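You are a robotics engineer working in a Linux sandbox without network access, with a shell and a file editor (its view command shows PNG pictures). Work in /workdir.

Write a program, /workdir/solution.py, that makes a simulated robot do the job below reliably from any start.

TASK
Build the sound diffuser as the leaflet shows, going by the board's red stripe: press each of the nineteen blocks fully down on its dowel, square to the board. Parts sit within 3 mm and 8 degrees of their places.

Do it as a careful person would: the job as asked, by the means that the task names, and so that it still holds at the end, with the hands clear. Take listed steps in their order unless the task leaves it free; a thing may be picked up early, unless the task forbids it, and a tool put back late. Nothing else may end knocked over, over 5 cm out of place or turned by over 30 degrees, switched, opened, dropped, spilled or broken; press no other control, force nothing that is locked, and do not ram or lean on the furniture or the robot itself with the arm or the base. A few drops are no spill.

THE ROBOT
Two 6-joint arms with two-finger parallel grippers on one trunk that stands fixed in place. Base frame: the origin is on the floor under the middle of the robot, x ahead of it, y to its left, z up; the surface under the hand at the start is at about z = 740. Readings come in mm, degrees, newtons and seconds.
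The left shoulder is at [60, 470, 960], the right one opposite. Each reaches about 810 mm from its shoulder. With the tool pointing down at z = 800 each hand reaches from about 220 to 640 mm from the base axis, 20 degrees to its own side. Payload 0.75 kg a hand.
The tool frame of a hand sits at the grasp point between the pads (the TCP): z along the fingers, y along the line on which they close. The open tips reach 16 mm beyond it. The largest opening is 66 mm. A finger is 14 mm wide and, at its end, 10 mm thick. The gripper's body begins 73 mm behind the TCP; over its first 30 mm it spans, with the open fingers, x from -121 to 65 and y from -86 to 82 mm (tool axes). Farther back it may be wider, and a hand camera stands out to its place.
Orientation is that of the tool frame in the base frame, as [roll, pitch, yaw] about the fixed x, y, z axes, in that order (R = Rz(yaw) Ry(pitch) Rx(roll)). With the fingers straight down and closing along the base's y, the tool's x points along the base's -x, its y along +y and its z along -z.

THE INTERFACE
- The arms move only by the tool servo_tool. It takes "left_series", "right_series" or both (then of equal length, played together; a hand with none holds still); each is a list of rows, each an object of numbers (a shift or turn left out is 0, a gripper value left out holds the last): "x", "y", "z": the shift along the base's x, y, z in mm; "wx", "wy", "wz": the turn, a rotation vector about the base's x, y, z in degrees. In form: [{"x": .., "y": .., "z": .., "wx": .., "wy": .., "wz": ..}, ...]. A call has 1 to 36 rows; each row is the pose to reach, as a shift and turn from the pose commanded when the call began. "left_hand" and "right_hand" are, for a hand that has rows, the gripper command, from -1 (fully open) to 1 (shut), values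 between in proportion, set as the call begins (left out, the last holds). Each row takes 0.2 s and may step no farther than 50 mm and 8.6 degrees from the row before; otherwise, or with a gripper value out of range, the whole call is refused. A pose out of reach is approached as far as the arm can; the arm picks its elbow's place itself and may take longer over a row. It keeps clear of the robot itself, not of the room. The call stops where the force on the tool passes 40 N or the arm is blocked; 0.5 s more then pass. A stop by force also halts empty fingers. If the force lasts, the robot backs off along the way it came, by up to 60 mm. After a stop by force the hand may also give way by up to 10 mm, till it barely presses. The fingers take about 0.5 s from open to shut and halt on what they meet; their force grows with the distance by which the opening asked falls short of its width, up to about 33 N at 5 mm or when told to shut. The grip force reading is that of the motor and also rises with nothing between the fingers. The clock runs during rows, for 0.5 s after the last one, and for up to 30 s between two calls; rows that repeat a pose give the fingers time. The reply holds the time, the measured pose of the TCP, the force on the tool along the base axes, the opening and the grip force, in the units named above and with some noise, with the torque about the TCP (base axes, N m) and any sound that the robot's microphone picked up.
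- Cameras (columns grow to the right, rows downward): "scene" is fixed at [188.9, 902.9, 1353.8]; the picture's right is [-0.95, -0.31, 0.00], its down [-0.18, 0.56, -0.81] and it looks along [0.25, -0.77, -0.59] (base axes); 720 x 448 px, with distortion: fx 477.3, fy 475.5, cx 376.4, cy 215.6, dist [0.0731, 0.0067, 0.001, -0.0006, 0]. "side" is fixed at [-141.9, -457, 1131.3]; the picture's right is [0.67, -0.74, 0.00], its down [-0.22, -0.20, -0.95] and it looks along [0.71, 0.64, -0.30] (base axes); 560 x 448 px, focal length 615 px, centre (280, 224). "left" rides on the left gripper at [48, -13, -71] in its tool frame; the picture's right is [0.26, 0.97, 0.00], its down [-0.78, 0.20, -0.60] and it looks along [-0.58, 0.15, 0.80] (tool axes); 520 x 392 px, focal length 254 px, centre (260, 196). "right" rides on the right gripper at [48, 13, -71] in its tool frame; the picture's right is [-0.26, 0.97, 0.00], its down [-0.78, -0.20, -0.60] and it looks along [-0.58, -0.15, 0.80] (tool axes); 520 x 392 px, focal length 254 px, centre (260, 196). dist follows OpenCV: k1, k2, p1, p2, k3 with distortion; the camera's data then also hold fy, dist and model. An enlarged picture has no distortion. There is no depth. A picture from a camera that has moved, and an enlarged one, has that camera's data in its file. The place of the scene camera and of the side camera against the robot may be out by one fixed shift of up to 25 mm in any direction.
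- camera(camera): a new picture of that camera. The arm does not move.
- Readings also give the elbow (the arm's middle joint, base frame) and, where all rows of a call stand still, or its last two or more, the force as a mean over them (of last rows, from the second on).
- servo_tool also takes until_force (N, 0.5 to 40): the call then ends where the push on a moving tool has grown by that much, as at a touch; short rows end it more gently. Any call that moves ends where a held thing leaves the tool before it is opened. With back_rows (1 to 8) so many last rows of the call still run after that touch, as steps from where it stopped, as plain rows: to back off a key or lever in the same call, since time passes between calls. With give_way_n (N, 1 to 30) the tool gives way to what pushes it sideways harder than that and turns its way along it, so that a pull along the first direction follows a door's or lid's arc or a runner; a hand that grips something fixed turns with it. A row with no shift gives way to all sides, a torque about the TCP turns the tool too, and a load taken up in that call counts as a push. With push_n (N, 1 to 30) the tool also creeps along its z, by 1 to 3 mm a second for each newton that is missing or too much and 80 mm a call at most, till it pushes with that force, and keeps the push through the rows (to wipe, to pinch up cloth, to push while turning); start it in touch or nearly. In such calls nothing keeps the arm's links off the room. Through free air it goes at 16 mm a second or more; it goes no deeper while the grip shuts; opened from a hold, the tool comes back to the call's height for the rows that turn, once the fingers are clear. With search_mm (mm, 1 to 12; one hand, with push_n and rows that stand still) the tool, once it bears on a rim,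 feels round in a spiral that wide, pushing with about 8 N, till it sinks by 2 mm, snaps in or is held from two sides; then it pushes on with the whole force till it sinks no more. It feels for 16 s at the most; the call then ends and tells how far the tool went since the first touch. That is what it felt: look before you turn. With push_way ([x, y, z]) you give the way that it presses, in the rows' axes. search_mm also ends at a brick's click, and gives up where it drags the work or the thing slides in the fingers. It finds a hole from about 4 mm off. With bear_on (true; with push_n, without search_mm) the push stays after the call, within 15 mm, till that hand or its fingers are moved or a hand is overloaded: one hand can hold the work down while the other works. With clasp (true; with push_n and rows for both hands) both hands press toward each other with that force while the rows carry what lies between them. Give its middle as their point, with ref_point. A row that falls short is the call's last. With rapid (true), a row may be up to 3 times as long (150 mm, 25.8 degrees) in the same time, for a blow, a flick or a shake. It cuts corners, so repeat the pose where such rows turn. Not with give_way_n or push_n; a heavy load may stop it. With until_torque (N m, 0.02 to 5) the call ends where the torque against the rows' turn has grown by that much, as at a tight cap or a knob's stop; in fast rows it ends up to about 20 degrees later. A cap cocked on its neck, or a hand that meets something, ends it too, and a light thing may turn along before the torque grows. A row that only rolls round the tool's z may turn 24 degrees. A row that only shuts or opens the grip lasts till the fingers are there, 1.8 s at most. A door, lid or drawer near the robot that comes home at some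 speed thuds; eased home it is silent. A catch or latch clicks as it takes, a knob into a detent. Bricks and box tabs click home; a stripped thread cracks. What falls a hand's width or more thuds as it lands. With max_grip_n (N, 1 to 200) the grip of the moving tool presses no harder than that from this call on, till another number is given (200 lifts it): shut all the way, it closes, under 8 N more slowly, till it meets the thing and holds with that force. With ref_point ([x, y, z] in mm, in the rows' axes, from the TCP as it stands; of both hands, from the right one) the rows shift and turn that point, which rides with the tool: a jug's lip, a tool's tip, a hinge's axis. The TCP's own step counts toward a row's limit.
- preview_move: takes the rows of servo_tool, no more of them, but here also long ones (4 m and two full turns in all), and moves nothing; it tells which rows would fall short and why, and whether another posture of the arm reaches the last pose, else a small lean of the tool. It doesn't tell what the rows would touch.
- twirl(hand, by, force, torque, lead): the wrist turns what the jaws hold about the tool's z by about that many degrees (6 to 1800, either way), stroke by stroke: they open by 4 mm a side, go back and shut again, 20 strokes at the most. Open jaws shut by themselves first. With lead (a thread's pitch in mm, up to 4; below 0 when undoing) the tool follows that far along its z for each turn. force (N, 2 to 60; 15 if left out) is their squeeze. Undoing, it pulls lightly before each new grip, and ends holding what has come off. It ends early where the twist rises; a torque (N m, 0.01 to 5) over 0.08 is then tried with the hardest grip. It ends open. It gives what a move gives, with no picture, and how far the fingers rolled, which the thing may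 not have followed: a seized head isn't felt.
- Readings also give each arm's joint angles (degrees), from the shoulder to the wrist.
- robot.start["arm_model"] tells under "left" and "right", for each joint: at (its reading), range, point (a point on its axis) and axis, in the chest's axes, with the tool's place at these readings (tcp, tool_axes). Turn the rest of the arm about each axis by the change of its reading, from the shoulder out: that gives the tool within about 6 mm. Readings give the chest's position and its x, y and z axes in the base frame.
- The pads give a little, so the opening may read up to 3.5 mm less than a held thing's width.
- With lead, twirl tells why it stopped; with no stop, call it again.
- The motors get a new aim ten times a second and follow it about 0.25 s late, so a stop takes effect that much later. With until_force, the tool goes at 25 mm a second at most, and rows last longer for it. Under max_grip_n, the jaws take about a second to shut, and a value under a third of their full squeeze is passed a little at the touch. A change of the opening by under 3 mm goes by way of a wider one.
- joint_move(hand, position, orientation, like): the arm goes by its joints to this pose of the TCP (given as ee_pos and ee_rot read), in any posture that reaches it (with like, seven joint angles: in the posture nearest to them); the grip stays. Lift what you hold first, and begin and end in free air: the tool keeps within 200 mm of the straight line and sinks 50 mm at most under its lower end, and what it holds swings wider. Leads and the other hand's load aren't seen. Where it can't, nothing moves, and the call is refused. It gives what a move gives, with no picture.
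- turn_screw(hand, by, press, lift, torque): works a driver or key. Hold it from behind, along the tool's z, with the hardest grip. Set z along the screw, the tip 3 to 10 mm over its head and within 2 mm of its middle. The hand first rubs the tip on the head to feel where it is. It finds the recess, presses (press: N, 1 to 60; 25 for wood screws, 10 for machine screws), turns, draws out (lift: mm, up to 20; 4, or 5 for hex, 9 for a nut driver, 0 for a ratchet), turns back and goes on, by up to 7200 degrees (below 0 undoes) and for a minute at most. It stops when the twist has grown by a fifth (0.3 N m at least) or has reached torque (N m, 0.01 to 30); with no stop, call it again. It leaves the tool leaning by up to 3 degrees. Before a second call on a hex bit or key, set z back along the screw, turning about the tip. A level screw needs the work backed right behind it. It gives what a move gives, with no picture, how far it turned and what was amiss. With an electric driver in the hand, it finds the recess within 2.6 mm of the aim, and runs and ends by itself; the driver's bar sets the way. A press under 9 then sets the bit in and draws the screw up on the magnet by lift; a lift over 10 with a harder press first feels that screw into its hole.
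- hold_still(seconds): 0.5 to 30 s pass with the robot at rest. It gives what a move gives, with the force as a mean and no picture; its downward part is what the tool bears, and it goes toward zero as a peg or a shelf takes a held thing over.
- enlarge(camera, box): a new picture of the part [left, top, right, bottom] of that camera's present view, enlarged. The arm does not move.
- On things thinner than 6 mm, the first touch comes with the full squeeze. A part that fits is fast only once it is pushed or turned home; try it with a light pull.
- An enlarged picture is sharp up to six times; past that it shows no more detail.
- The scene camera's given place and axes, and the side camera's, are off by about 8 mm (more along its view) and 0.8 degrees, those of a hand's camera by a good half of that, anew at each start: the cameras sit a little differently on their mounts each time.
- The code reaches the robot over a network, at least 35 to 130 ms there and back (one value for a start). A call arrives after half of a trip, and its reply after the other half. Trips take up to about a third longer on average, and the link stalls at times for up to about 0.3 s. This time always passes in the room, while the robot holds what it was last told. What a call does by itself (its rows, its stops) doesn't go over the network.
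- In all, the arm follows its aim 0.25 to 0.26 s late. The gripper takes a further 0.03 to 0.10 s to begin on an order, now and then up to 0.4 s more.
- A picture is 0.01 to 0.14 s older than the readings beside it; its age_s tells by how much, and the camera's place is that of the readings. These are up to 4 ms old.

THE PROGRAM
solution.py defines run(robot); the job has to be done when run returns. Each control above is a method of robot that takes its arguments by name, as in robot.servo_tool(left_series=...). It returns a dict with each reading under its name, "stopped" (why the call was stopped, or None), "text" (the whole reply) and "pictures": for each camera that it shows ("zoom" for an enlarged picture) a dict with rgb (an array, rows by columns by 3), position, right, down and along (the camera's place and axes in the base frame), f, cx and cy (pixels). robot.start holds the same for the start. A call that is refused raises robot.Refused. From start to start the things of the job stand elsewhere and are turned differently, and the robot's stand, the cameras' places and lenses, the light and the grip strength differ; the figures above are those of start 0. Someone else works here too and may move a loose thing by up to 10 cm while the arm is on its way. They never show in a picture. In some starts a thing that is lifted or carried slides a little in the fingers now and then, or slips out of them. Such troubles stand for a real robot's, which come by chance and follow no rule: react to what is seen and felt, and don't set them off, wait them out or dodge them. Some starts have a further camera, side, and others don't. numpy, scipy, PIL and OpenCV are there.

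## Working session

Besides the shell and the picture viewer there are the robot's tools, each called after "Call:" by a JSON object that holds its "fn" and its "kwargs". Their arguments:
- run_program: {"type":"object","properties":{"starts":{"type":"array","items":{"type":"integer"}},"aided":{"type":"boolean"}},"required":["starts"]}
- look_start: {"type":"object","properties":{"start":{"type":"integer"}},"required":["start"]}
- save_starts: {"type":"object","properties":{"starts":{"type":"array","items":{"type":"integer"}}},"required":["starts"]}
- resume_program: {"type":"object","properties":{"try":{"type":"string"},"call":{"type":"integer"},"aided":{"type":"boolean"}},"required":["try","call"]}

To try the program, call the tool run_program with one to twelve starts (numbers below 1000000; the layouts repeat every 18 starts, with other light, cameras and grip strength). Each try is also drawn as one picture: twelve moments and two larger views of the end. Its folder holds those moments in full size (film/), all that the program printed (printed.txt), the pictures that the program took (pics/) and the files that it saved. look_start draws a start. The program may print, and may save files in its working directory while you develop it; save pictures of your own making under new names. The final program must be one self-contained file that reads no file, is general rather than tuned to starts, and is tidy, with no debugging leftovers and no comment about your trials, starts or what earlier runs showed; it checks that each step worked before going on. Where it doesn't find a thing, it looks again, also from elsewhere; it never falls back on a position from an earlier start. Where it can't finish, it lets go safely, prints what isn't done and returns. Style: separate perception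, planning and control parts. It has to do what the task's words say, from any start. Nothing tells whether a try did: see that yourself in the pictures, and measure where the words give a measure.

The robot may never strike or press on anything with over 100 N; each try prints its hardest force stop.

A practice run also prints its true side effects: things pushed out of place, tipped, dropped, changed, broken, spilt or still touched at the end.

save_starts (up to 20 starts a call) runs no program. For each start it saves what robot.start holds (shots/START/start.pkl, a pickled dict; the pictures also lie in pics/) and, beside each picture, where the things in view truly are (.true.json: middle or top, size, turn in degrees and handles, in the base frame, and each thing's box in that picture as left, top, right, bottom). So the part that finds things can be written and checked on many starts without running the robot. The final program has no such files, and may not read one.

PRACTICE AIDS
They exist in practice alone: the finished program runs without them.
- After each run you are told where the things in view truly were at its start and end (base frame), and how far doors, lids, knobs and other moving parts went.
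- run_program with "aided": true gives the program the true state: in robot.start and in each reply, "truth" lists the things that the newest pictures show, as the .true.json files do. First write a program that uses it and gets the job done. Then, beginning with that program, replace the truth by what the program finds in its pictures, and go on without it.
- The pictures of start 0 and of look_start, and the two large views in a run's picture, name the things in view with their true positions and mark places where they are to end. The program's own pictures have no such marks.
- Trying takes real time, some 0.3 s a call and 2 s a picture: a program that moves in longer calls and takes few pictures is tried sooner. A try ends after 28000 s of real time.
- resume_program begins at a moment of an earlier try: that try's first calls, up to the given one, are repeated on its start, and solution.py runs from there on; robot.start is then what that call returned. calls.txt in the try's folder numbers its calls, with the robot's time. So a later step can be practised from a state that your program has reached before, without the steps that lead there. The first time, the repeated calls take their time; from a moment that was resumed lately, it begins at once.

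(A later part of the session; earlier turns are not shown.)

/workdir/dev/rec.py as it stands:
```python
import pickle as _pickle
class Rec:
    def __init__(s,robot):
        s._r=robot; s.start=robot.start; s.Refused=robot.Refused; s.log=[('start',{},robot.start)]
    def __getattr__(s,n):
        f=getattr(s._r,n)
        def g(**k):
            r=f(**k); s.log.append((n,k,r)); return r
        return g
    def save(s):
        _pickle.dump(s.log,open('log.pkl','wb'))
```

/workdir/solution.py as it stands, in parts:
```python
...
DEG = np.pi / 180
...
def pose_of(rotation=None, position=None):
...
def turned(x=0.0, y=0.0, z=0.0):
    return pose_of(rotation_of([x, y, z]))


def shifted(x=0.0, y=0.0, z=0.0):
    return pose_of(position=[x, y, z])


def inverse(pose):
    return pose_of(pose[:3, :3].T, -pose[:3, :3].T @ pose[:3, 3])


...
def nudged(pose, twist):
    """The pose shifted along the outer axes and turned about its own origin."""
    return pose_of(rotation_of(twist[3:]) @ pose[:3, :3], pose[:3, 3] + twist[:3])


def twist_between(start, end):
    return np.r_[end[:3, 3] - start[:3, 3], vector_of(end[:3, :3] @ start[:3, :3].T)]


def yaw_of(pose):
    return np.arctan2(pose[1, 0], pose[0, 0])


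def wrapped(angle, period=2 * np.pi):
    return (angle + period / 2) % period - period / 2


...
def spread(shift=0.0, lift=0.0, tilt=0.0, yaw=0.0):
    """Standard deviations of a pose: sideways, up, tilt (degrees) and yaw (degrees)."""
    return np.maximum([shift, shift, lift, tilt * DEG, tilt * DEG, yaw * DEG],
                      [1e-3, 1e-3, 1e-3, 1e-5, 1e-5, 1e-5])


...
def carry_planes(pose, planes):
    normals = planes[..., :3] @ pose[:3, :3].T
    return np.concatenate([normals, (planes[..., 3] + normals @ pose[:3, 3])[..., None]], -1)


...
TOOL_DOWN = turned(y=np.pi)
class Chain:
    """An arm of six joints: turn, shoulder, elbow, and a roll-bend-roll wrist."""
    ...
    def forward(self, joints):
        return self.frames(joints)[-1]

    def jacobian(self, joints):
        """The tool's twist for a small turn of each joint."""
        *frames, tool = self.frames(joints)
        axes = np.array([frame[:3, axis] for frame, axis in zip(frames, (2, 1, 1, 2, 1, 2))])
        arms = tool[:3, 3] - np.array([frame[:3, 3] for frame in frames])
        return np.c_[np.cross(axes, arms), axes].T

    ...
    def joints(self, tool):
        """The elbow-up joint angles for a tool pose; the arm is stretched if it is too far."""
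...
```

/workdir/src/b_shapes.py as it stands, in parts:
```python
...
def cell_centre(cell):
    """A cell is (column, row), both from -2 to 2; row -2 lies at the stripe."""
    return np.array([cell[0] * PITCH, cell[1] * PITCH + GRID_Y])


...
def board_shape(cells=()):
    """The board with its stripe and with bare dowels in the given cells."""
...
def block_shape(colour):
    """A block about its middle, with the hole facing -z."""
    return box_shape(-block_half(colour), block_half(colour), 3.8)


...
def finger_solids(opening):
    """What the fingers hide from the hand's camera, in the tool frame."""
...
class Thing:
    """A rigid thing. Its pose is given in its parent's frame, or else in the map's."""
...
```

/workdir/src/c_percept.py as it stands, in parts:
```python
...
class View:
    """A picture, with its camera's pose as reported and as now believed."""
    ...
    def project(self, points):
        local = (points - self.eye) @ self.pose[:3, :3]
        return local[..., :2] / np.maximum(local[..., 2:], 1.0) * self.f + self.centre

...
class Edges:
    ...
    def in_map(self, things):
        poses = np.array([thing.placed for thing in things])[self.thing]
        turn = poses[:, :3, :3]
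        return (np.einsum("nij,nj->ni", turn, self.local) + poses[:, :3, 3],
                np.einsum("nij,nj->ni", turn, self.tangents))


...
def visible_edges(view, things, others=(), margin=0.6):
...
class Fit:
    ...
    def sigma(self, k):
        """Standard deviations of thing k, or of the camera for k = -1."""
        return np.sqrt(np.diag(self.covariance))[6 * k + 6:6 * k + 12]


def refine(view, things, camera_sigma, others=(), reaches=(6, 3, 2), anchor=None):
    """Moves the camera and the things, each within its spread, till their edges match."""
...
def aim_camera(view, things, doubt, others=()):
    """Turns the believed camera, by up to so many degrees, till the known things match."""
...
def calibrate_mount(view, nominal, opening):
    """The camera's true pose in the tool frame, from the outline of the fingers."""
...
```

```bash
cd /workdir; cat > src/d_calib.py <<'E'

class Calibration:
    """Learns from the pictures where a tool truly is for given joint readings.

    The unknowns are the zero of each joint, the tool's offset and the shoulder's offset.
    """

    SCATTER = spread(0.5, 0.5, 0.13, 0.13)

    def __init__(self, chain):
        self.chain = chain
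        self.errors = np.zeros(18)
        self.covariance = np.diag(np.r_[np.array([1, 1, 1, 2.5, 2.5, 4]) * DEG,
                                        spread(4, 4, 0.6, 0.6), spread(8, 5, 0.5, 1)] ** 2)
        self.rest = np.zeros(6)     # what the last picture showed beyond that

    def _ends(self, errors):
        shoulder = shifted(*self.chain.shoulder)
        return nudged(shoulder, errors[12:]) @ inverse(shoulder), nudged(np.eye(4), errors[6:12])

    def _model(self, joints, errors):
        base, tool = self._ends(errors)
        return base @ self.chain.forward(joints + errors[:6]) @ tool

    def _slopes(self, joints, point):
        here = self._model(joints, self.errors) @ point
        return np.array([twist_between(here, self._model(joints, self.errors + step) @ point) / 1e-4
                         for step in np.eye(18) * 1e-4]).T

    def tool(self, joints):
        return nudged(self._model(joints, self.errors), self.rest)

    def reading_for(self, tool):
        """The joint readings at which the tool truly has this pose."""
        base, offset = self._ends(self.errors)
        return self.chain.joints(inverse(base) @ nudged(tool, -self.rest) @ inverse(offset)) - self.errors[:6]

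    def doubt(self, joints, mount):
        """Standard deviations of the camera's pose."""
        slopes = self._slopes(joints, mount)
        return np.sqrt(np.diag(slopes @ self.covariance @ slopes.T) + 2 * self.SCATTER ** 2)

    def learn(self, joints, mount, camera, covariance):
        before = self.errors
        for _ in range(2):
            slopes = self._slopes(joints, mount)
            miss = twist_between(self._model(joints, self.errors) @ mount, camera)
            noise = covariance + np.diag(self.SCATTER ** 2)
            gain = self.covariance @ slopes.T @ np.linalg.inv(slopes @ self.covariance @ slopes.T + noise)
            self.errors = before + gain @ (miss + slopes @ (self.errors - before))
        self.covariance = self.covariance - gain @ slopes @ self.covariance
        self.covariance += np.diag(np.r_[np.full(6, 0.01 * DEG), np.zeros(6), spread(0.15, 0.03)] ** 2)
        self.rest = twist_between(self._model(joints, self.errors), camera @ inverse(mount))

E
cat > src/h_control.py <<'E'

# ======================================================================================
# Control
# ======================================================================================

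ROW_KEYS = ("x", "y", "z", "wx", "wy", "wz")
ROW_UNITS = np.array([1, 1, 1, DEG, DEG, DEG])
JOINT_STIFFNESS = np.array([280.0, 280.0, 280.0, 40.0, 40.0, 40.0]) * 1000    # N mm per radian


class Arm:
    """One arm. Aims are true tool poses in the map; the joints' lag is allowed for."""

    def __init__(self, robot, side):
        self.robot, self.side = robot, side
        self.chain = Chain(robot.start["arm_model"][side], np.array(robot.start["chest position"]))
        self.calibration = Calibration(self.chain)
        self._take(robot.start)
        self.command = self.reading
        self.aim = self.joints
        self.heading = np.zeros(6)          # the way that each joint went last
        self.extra_lag = np.zeros((2, 6))   # learnt, going down and going up
        self.stopped = None
        self.mount = None                   # the camera's pose in the tool frame
        self.load = None                    # the block in the fingers, in the tool frame

    def _take(self, reply):
        side = self.side
        turn = Rotation.from_euler("xyz", reply[side + "_ee_rot"], degrees=True).as_matrix()
        self.reading = pose_of(turn, reply[side + "_ee_pos"])
        self.joints = self.chain.joints(self.reading)
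        self.opening = reply[side + "_width"]
        self.force = np.array(reply[side + "_contact_force"])
        self.reply = reply

    @property
    def tool(self):
        return self.calibration.tool(self.joints)

    def _usual_lag(self, joints, heading):
        """By how much each joint stays behind its command: sag plus friction."""
        lever = -self.chain.jacobian(joints)[2] / 400
        sag = -lever * [0, 0.9, 0.65, 0.8, 0.8, 0]
        friction = np.array([0.24, 0.12 + 0.62 * abs(lever[1]), 0.55, 0.27, 0.38, 0.25])
        return (sag + heading * friction) * DEG

    def _lag(self, joints, heading):
        return self._usual_lag(joints, heading) + np.where(heading > 0, *self.extra_lag[::-1])

    def _send(self, poses, **options):
        """Plays commanded poses as rows; tells whether all of them were reached."""
        rows, last = [], self.command
        for pose in poses:
            twist = twist_between(last, pose)
            count = int(max(np.linalg.norm(twist[:3]) / 48, np.linalg.norm(twist[3:]) / (8.3 * DEG))) + 1
            rows += [nudged(last, twist * (k + 1) / count) for k in range(count)]
            last = pose
        self.stopped = None
        while rows and not self.stopped:
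            batch = list(itertools.takewhile(
                lambda row: np.linalg.norm(twist_between(self.command, row)[3:]) < 170 * DEG, rows[:36]))
            series = [dict(zip(ROW_KEYS, map(float, twist_between(self.command, row) / ROW_UNITS)))
                      for row in batch]
            reply = self.robot.servo_tool(**{self.side + "_series": series}, **options)
            self._take(reply)
            self.command, rows = batch[-1], rows[len(batch):]
            if reply["stopped"] or "out of reach" in reply["text"]:
                self.stopped = reply["stopped"] or "out of reach"
                self.command, self.aim = self.reading, self.joints
        return not self.stopped

    def follow(self, path, push=0.0, **options):
        """Goes through tool poses, one a row, and bears down with so many newtons at the end."""
        start, commands = self.joints, []
        previous = start
        for k, pose in enumerate(path):
            aim = self.calibration.reading_for(pose)
            moving = np.abs(aim - previous) > 0.03 * DEG
            self.heading = np.where(moving, np.sign(aim - previous), self.heading)
            previous = np.where(moving, aim, previous)
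            lean = -self.chain.jacobian(aim)[2] * push * (k + 1) / len(path) / JOINT_STIFFNESS
            commands.append(self.chain.forward(aim + self._lag(aim, self.heading) + lean))
        self.aim = aim
        self._start = start
        return self._send(commands, **options)

    def _learn_lag(self):
        """After a slow move in free air: notes how far each joint that moved stayed behind."""
        lag = self.chain.joints(self.command) - self.joints - self._usual_lag(self.aim, self.heading)
        moved = (self.joints - self._start) * self.heading > 0.05 * DEG
        for way, row in zip((-1, 1), self.extra_lag):
            mine = self.heading == way
            short = mine & ~moved & ((lag - row) * way > 0)
            row += np.where(mine & moved, 0.7, np.where(short, 1.0, 0.0)) * (lag - row)

    def glide(self, goal, step=12.0, **options):
        """Goes straight to the goal, slowing down at the end."""
        start = self.tool
        twist = twist_between(start, goal)
        count = int(max(np.linalg.norm(twist[:3]) / step, np.linalg.norm(twist[3:]) / (4 * DEG)) * 1.5) + 2
        shares = np.sin(np.arange(1, count + 1) / count * np.pi / 2)
        return self.follow([nudged(start, twist * share) for share in shares], **options)

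    def settle(self, goal, step=12.0):
        """Glides to a goal in free air and learns from how it arrives."""
        arrived = self.glide(goal, step)
        if arrived:
            self._learn_lag()
        return arrived

    def sweep(self, goal):
        """A long move: the wrist swings about the shoulder and the tool turns by its joints."""
        chain = self.chain
        ends = self.joints, self.calibration.reading_for(goal)
        start = self.tool
        span = max(np.linalg.norm(goal[:3, 3] - start[:3, 3]) / 30, np.abs(ends[1] - ends[0]).max() / (5.5 * DEG))
        count = int(span * 1.4) + 2
        path = []
        for share in (1 - np.cos(np.arange(1, count + 1) / count * np.pi)) / 2:
            pose = self.calibration.tool(ends[0] + share * (ends[1] - ends[0]))
            pose[2, 3] = start[2, 3] + share * (goal[2, 3] - start[2, 3])
            path.append(pose)
        return self.follow(path)

    def set_opening(self, opening, rows=1):
        value = float(np.clip(1 - 2 * opening / FULL_OPENING, -1, 1))
        return self._send([self.command] * rows, **{self.side + "_hand": value})

    def picture(self, box=None):
        """A view from the hand's camera, posed as the calibration believes."""
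        if box is None:
            view = View(self.robot.camera(camera=self.side)["pictures"][self.side])
        else:
            view = View(self.robot.enlarge(camera=self.side, box=[int(v) for v in box])["pictures"]["zoom"])
        view.pose = self.tool @ self.mount
        view.riders = carry_planes(inverse(self.mount), finger_solids(self.opening))
        return view

E
cat > dev/e4.py <<'E'
PLAN_=["BWK-Y","-YWBK","KB-YW","W-YKB","Y-BW-"]
CELLS=tuple((c-2,2-r) for r in range(5) for c in range(5) if PLAN_[r][c]!='-')
COL={'short':'white','medium':'yellow','long':'blue'}
np.set_printoptions(precision=2,suppress=True,linewidth=200)
def draw(view,things,others=(),im=None):
    if im is None: im=view.rgb.astype(np.uint8)
    e=visible_edges(view,things,others)
    if len(e.thing):
        for p in view.project(e.in_map(things)[0]):
            x,y=np.round(p).astype(int); im[y,x]=(0,255,0)
    return im
def main(robot):
    th=[]
    for t in robot.start['truth']:
        c=t['centre']
        if 'board' in t['name']: th.insert(0,Thing(board_shape(CELLS),shifted(c[0],c[1],740)@turned(z=t['yaw']*DEG),spread(1,0,0,.4)))
        else:
            col=COL[t['name'].split()[0]]; th.append(Thing(block_shape(col),shifted(c[0],c[1],740+HEIGHTS[col]/2)@turned(z=t['yaw']*DEG),spread(1,0,0,1),col))
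    board=th[0];L=Arm(robot,'left');R=Arm(robot,'right');N=[0]
    for a in (L,R):
        v=View(robot.start['pictures'][a.side]);a.mount,_=calibrate_mount(v,inverse(a.reading)@v.reported,a.opening)
    def look(a):
        v=a.picture();im=None
        if a.load is not None:
            P=v.pose;v.pose=a.mount;p0=a.load.pose
            f=refine(v,[a.load],spread(),reaches=(10,6,3,2));im=draw(v,[a.load]);v.pose=P
            print('  held',twist_between(p0,a.load.pose)/ROW_UNITS,round(f.share(),2),f.sigma(0)/ROW_UNITS)
            v.riders=np.concatenate([v.riders,carry_planes(inverse(a.mount),a.load.solids)])
        sg=a.calibration.doubt(a.joints,a.mount);P=v.pose
        aim_camera(v,th,min(10,3*sg[3:].max()/DEG+sg[:3].max()*.5+1))
        f=refine(v,th,sg*1.5,reaches=(10,6,3,2) if sg[:3].max()>2 else (5,3,2),anchor=P)
        a.calibration.learn(a.joints,a.mount,v.pose,f.covariance[:6,:6]);N[0]+=1
        print('  look',N[0],twist_between(P,v.pose)/ROW_UNITS,round(f.share(),2),f.sought.sum())
        cv2.imwrite('look%03d.png'%N[0],draw(v,th,im=im)[...,::-1])
    def err(a,T,tag=''): print(tag,'err',twist_between(T,a.tool)/ROW_UNITS,'F',a.force,a.stopped,[l for l in a.reply['text'].split('\n') if 'sound' in l or 'hear' in l])
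    R.sweep(shifted(330,-400,1020)@TOOL_DOWN)
    b=board.pose[:3,3]
    for dx,dy,z,yaw,t in ((0,0,960,0,20),(-30,60,900,-60,0),(-30,0,900,70,0),(-50,120,920,0,-15)):
        L.sweep(shifted(b[0]+dx,b[1]+dy,z)@turned(z=yaw*DEG)@turned(y=t*DEG)@TOOL_DOWN);look(L)
    todo=[t for t in th if t.colour in('white','yellow') and t.pose[1,3]>b[1]];todo.sort(key=lambda t:HEIGHTS[t.colour])
    for blk,cell,off in zip(todo,[(-1,2),(0,1),(-1,1),(1,0),(0,-1)],[(0,0),(1.5,0),(0,0),(0,2.5),(-2,-2)]):
        h=HEIGHTS[blk.colour];depth=15 if h<30 else 18
        grip=shifted(z=h/2-depth+TIP_Z)@TOOL_DOWN
        def G():
            y=yaw_of(blk.pose);return blk.pose@turned(z=wrapped(y,np.pi/2)-y)@grip
        L.set_opening(50)
        L.sweep(shifted(z=890-G()[2,3])@G());look(L)
        L.settle(shifted(z=35)@G());look(L);err(L,shifted(z=35)@G())
        L.settle(G(),6);err(L,G(),'grasp')
        y=yaw_of(blk.pose);P=blk.pose@turned(z=wrapped(y,np.pi/2)-y)
        L.load=Thing(block_shape(blk.colour),inverse(L.tool)@P,spread(3,3,4,4),blk.colour);th.remove(blk)
        L.set_opening(0,3);print('opening',L.opening,L.reply['left_finger_force'])
        L.glide(shifted(z=880-L.tool[2,3]+h)@L.tool,20);look(L)
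        def Q(z):
            y=yaw_of(board.pose);return board.pose@shifted(*(cell_centre(cell)+off),BOARD_TOP+h/2+z)@turned(z=wrapped(y,np.pi/2)-y)@inverse(L.load.pose)
        L.sweep(shifted(z=L.tool[2,3]-Q(0)[2,3])@Q(0))
        for z in (50,32,22,17):
            L.settle(Q(z),10 if z>40 else 4);err(L,Q(z),'at%d'%z);look(L);err(L,Q(z),'   ')
        for z in (14,11,8,5,2,0,-4,-8,-14,-20,-28):
            L.follow([Q(z+1),Q(z)]);print('z',z,end=' ');err(L,Q(0))
            if L.stopped: break
        look(L);err(L,Q(0),'pressed')
        L.follow([Q(-4),Q(0)]);err(L,Q(0),'relaxed')
        L.set_opening(42);L.load=None
        blk.parent=board;blk.pose=shifted(*cell_centre(cell),BOARD_TOP+h/2);blk.sigma=spread(1,3,2,3);th.append(blk)
        board.shape=board_shape(tuple(c for c in CELLS if c not in [cell]+done));done.append(cell)
        L.glide(shifted(z=40)@L.tool);look(L)
        print('placed',twist_between(shifted(*cell_centre(cell),BOARD_TOP+h/2),blk.pose)/ROW_UNITS,'board',board.pose[:3,3],yaw_of(board.pose)/DEG)
        L.glide(shifted(z=890-L.tool[2,3])@L.tool,20)
done=[]
def run(robot):
    robot=Rec(robot)
    try: main(robot)
    finally: robot.save()
    print('\n'*3000)
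E
cat src/[a-h]_*.py dev/rec.py dev/e4.py > solution.py
```

```text
(no output)
```

Call:
{"fn": "run_program", "kwargs": {"starts": [5], "aided": true}}

```text
start 5: the program ran to its end; ended at 264 s after 185 calls; force stops 1, the hardest at 40 N; side effects: none; picture: runs/007_start5/film.png
truly, at the start (base frame, mm): diffuser board middle [405.0, 165.0, 755.0], turned -88.0 degrees; short diffuser block middle [462.0, 315.0, 752.0], turned -85.0 degrees; short diffuser block middle [277.0, -60.0, 752.0], turned -87.0 degrees; short diffuser block middle [308.0, 309.0, 752.0], turned -37.0 degrees; short diffuser block middle [389.0, -167.0, 752.0], turned 67.0 degrees; short diffuser block middle [310.0, -2.0, 752.0], turned -93.0 degrees; medium diffuser block middle [326.0, 479.0, 765.0], turned -174.0 degrees; medium diffuser block middle [440.0, 370.0, 765.0], turned -85.0 degrees; medium diffuser block middle [307.0, -113.0, 765.0], turned -7.0 degrees; medium diffuser block middle [315.0, 378.0, 765.0], turned 170.0 degrees; medium diffuser block middle [377.0, 9.0, 765.0], turned -87.0 degrees; long diffuser block middle [462.0, -132.0, 777.0], turned -35.0 degrees; long diffuser block middle [447.0, 21.0, 777.0], turned -13.0 degrees; long diffuser block middle [397.0, 450.0, 777.0], turned -97.0 degrees; long diffuser block middle [423.0, -46.0, 777.0], turned 103.0 degrees; long diffuser block middle [508.0, 455.0, 777.0], turned -56.0 degrees
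truly, at the end (base frame, mm): diffuser board middle [418.0, 152.0, 755.0], turned -91.0 degrees; short diffuser block middle [495.0, 186.0, 771.0], turned -91.0 degrees; short diffuser block middle [277.0, -60.0, 752.0], turned -87.0 degrees; short diffuser block middle [458.0, 151.0, 772.0], turned -9.0 degrees; short diffuser block middle [389.0, -167.0, 752.0], turned 67.0 degrees; short diffuser block middle [310.0, -2.0, 752.0], turned -93.0 degrees; medium diffuser block middle [459.0, 187.0, 784.0], turned 174.0 degrees; medium diffuser block middle [422.0, 115.0, 783.0], turned -90.0 degrees; medium diffuser block middle [307.0, -113.0, 765.0], turned -7.0 degrees; medium diffuser block middle [386.0, 152.0, 784.0], turned 178.0 degrees; medium diffuser block middle [377.0, 9.0, 765.0], turned -87.0 degrees; long diffuser block middle [462.0, -132.0, 777.0], turned -35.0 degrees; long diffuser block middle [447.0, 21.0, 777.0], turned -13.0 degrees; long diffuser block middle [397.0, 450.0, 777.0], turned -97.0 degrees; long diffuser block middle [423.0, -46.0, 777.0], turned 103.0 degrees; long diffuser block middle [508.0, 455.0, 777.0], turned -56.0 degrees
```

```bash
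cd /workdir; grep -v '^$' runs/007*/printed.txt | head -100 | cut -c1-170
```

```text
  look 1 [-3.32  0.13  2.08 -1.46  0.79 -2.56] 0.89 749
  look 2 [ 0.58  2.41  0.23  0.3  -0.7   0.06] 0.93 679
  look 3 [ 0.95 -1.3  -0.01 -0.1   0.14  0.05] 0.92 786
  look 4 [-0.28 -0.3   0.5   0.18 -0.05  0.07] 0.93 480
  look 5 [ 0.78  0.17 -0.16  0.02  0.13 -0.1 ] 0.88 354
  look 6 [-0.51  0.2  -0.68 -0.21 -0.29 -0.11] 0.9 190
 err [ 0.18 -1.03  6.69 -0.65 -1.63 -0.38] F [1.8 0.7 3.1] None []
grasp err [ 5.52  1.28 10.13 -0.25 -1.3  -0.03] F [-5.1  1.6 16.1] None []
opening 32.9 24.1
  held [ 0.58  0.91 -0.79  0.46 -0.4   0.12] 0.86 [0.08 0.1  0.17 0.51 0.22 0.22]
  look 7 [ 0.89 -0.42  0.97  0.26  0.35  0.14] 0.94 295
at50 err [-0.42  0.37 -7.18  0.5   0.83 -0.24] F [ 0.5 -0.8  2.9] None []
  held [ 0.07 -0.04 -0.05 -0.5  -0.02  0.08] 0.97 [0.05 0.07 0.16 0.37 0.17 0.21]
  look 8 [ 0.49 -0.72 -0.1  -0.11 -0.11 -0.08] 0.94 77
    err [ 0.16 -0.32 -7.17  0.89  0.72 -0.3 ] F [ 0.5 -0.8  2.9] None []
at32 err [-2.27 -0.37 -4.2   0.14  0.25  0.04] F [ 3.2 -1.9  3.1] None []
  held [ 0.   -0.   -0.03 -0.05 -0.   -0.05] 1.0 [0.05 0.07 0.15 0.36 0.17 0.21]
  look 9 [ 0.26 -0.06 -0.04  0.04 -0.03 -0.  ] 0.98 69
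    err [-1.8  -0.46 -4.17  0.24  0.21  0.07] F [ 3.2 -1.9  3.1] None []
at22 err [-0.19 -0.21 -0.11  0.07 -0.11 -0.02] F [ 2.3 -2.1  2.4] None []
  held [ 0.    0.    0.01 -0.03 -0.03  0.  ] 0.98 [0.05 0.07 0.15 0.37 0.17 0.21]
  look 10 [-0.18  0.11  0.01 -0.07 -0.02 -0.02] 0.98 63
    err [-0.45 -0.16 -0.11  0.03 -0.17 -0.05] F [ 2.3 -2.1  2.4] None []
at17 err [-0.52 -0.15  0.6  -0.28  0.01  0.15] F [-3.2  1.8  2.4] None []
  held [ 0.01 -0.02 -0.04  0.11 -0.01  0.04] 0.98 [0.05 0.07 0.15 0.37 0.17 0.21]
  look 11 [ 0.19 -0.02  0.14  0.02 -0.02 -0.  ] 0.98 60
    err [-0.18 -0.16  0.8  -0.37 -0.03  0.1 ] F [-3.2  1.8  2.4] None []
z 14  err [-0.8   0.61 13.06  0.21  0.23  0.31] F [-0.7  1.1  3.2] None []
z 11  err [-0.41  0.34 11.95  0.22  0.12  0.02] F [-4.4  3.6  5.9] None []
z 8  err [0.11 0.46 8.15 0.02 0.2  0.02] F [ 0.5 -0.2  4.5] None []
z 5  err [ 0.01  0.57  4.81  0.05 -0.1   0.13] F [ 2.  -0.8  3.2] None []
z 2  err [ 0.81 -0.1   3.91 -0.13 -0.32 -0.17] F [-0.3  1.2  4.4] None []
z 0  err [ 0.61  0.08  0.39  0.05 -0.1   0.13] F [-4.6  3.9  4.5] None ['heard: snap']
z -4  err [ 0.72  0.2   0.2  -0.14 -0.22  0.03] F [ 3.3 -2.2 13.6] None []
z -8  err [ 0.82  0.19  0.19 -0.13 -0.32  0.13] F [-2.3  2.3 16.5] None []
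z -14  err [ 1.42  0.11 -0.72 -0.21 -0.53  0.14] F [-5.2  4.1 22.2] None []
z -20  err [ 2.44  0.25 -4.03 -0.49 -0.76 -0.06] F [-6.   4.2 24.2] None []
z -28  err [ 3.82 -1.15 -4.15 -0.47 -0.95  0.04] F [-5.7  2.5  0.1] stopped in row 2 (left hand): the force on the tool passed its limit at 40 N (the readings are from af
  held [ 1.65  0.16 -4.69 -0.42  0.67 -0.15] 0.98 [0.05 0.07 0.13 0.39 0.16 0.19]
  look 12 [-1.11  0.62 -0.15  0.04  0.1   0.03] 0.94 38
pressed err [ 0.28  0.16  0.21 -0.04 -0.17  0.36] F [-5.7  2.5  0.1] stopped in row 2 (left hand): the force on the tool passed its limit at 40 N (the readings are from a
relaxed err [ 2.65 -1.7   3.01 -0.14 -0.28 -0.36] F [  0.1  -0.9 -11.2] None []
  look 13 [-1.75  0.82  0.32  0.02  0.05  0.1 ] 0.92 139
placed [ 0.16  0.28  0.28  0.05 -1.2  -0.02] board [407.29 163.4  740.  ] -88.42893320256367
  look 14 [-0.21 -0.56 -0.86  0.01 -0.07 -0.07] 0.91 608
  look 15 [-0.29  0.   -0.55 -0.15 -0.09 -0.04] 0.9 392
 err [ 2.67 -1.4   4.52 -0.89  0.6   0.37] F [ 1.2 -0.4  3.9] None []
grasp err [-1.42  0.01  1.8   0.08  0.43 -0.26] F [1.7 0.1 3.8] None []
opening 33.5 23.7
  held [ 0.89 -0.94 -0.92  1.7  -0.33  0.37] 0.9 [0.08 0.1  0.15 0.51 0.21 0.27]
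  look 16 [ 0.17  0.01  0.44  0.09 -0.06  0.03] 0.93 473
at50 err [ 3.8  -0.5  -5.78 -0.2  -0.17  0.05] F [ 1.2 -1.   2. ] None []
  held [ 0.02  0.17  0.05 -1.37  0.22 -0.3 ] 0.89 [0.07 0.07 0.15 0.34 0.18 0.24]
  look 17 [ 0.73 -0.46  0.34 -0.08 -0.13  0.04] 0.99 101
    err [ 4.04 -0.88 -5.43  1.08 -0.04  0.4 ] F [ 1.2 -1.   2. ] None []
at32 err [ 0.16 -0.17 -2.41 -0.   -0.14  0.24] F [ 1.3 -1.   2.9] None []
  held [-0.01  0.    0.05  0.07 -0.03 -0.08] 0.95 [0.06 0.07 0.13 0.33 0.18 0.23]
  look 18 [ 0.4   0.07 -0.15  0.06  0.18  0.04] 0.95 105
    err [ 0.47  0.03 -2.73 -0.01  0.01  0.32] F [ 1.3 -1.   2.9] None []
at22 err [-4.95 -4.25 -1.95 -0.1  -0.01 -0.76] F [ 2.1 -1.4  2.8] None []
  held [ 0.01 -0.05 -0.04  0.03 -0.05  0.2 ] 1.0 [0.06 0.06 0.13 0.33 0.17 0.22]
  look 19 [ 0.1   0.    0.14 -0.09  0.05 -0.02] 0.94 115
    err [-4.83 -4.51 -1.83 -0.22 -0.01 -1.05] F [ 2.1 -1.4  2.8] None []
at17 err [ 6.23  1.16  2.76  0.93 -1.7   0.89] F [-6.3  4.1  2.3] None []
  held [-0.04  0.09  0.15 -0.15  0.06 -0.21] 0.95 [0.06 0.07 0.13 0.34 0.17 0.23]
  look 20 [-0.12  0.04 -0.03  0.01 -0.17  0.02] 0.95 81
    err [ 6.29  1.34  2.72  1.08 -1.8   1.16] F [-6.3  4.1  2.3] None []
z 14  err [ 1.19  1.16 15.09  0.03 -0.01  0.22] F [ 1.6 -0.8  2.9] None []
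z 11  err [-0.41  0.26 12.29  0.03  0.09  0.03] F [ 2.9 -0.8  4.7] None []
z 8  err [ 0.36  0.58 11.45  0.26 -0.3  -0.26] F [0.4 0.  7.4] None []
z 5  err [ 0.28  1.48  5.72  0.35 -0.19 -0.16] F [-2.3  1.8  2.5] None []
z 2  err [ 0.92  1.17  2.85 -0.06 -0.02  0.24] F [-7.5  5.6  3.1] None []
z 0  err [ 0.98  0.99  1.3   0.36 -0.2  -0.35] F [-5.   4.6  3.1] None []
z -4  err [ 0.8   1.08  0.2   0.17 -0.31 -0.05] F [-6.   4.9 11.1] None ['heard: snap']
z -8  err [ 1.42  0.7   0.02 -0.13 -0.34 -0.15] F [-11.7   9.8  16.8] None []
z -14  err [ 3.62 -1.3  -0.49 -0.39 -0.85  0.36] F [-11.5  10.   20.4] None []
z -20  err [ 4.33 -1.17 -2.69 -0.59 -0.97  0.16] F [-4.   5.1 24.3] None []
z -28  err [  5.45  -1.35 -11.24  -0.66  -1.18   0.17] F [-4.3  4.7 21.7] None []
  held [-1.2  -0.47 -1.54 -1.4   2.92 -0.43] 0.58 [0.24 0.1  0.71 0.44 0.26 0.29]
  look 21 [-1.71  1.92  0.24 -0.05  0.27 -0.05] 0.73 73
pressed err [ 4.18  0.9  -9.59  0.62  2.05  0.4 ] F [-4.3  4.7 21.7] None []
relaxed err [ 5.45 -4.03  8.69 -0.67 -1.03  0.27] F [ 6.4 -3.8 -5.5] None ['heard: pop']
  look 22 [-0.25  1.13  0.1   0.07 -0.07  0.21] 0.72 247
placed [-0.2  -0.08  0.48  0.07 -0.3  -0.97] board [411.03 160.65 740.  ] -88.43708129313737
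  look 23 [-0.34 -0.61 -0.74 -0.04 -0.15 -0.24] 0.9 286
  look 24 [ 0.06 -0.38 -0.79  0.15  0.02  0.07] 0.96 208
 err [ 0.41 -0.49  3.78 -0.54 -0.04  0.85] F [1.8 0.5 3.6] None []
grasp err [-1.9  -1.12  2.17 -0.08  0.31 -1.38] F [ 1.3 -0.3  3.7] None []
opening 33.1 24.0
  held [-0.3  -0.86  0.05  0.19  0.07  0.46] 0.94 [0.06 0.06 0.14 0.15 0.12 0.22]
  look 25 [ 0.36 -0.2   0.58  0.16 -0.05 -0.06] 0.93 140
at50 err [ 2.21 -2.99 -6.9  -0.2  -0.32  0.85] F [ 1.2 -1.3  2.3] None []
  held [ 0.28 -0.05 -0.15 -0.07 -0.36  0.19] 0.96 [0.06 0.06 0.13 0.16 0.11 0.21]
  look 26 [-0.07 -0.74  0.22 -0.13  0.08 -0.19] 0.7 162
    err [ 0.18 -3.06 -6.63 -0.26 -0.6   0.86] F [ 1.2 -1.3  2.3] None []
at32 err [-0.85 -1.35 -2.47 -0.29 -0.02 -0.22] F [ 0.7 -0.5  2.5] None []
  held [ 0.02 -0.02 -0.05  0.11 -0.01 -0.05] 0.96 [0.06 0.06 0.13 0.16 0.11 0.21]
  look 27 [-0.09 -0.17 -0.17  0.01 -0.06  0.  ] 0.76 124
    err [-0.94 -1.49 -2.54 -0.38 -0.1  -0.17] F [ 0.7 -0.5  2.5] None []
at22 err [ 1.52  3.25 -2.02  1.15 -0.51  0.16] F [-0.1 -0.5  3.4] None []
```

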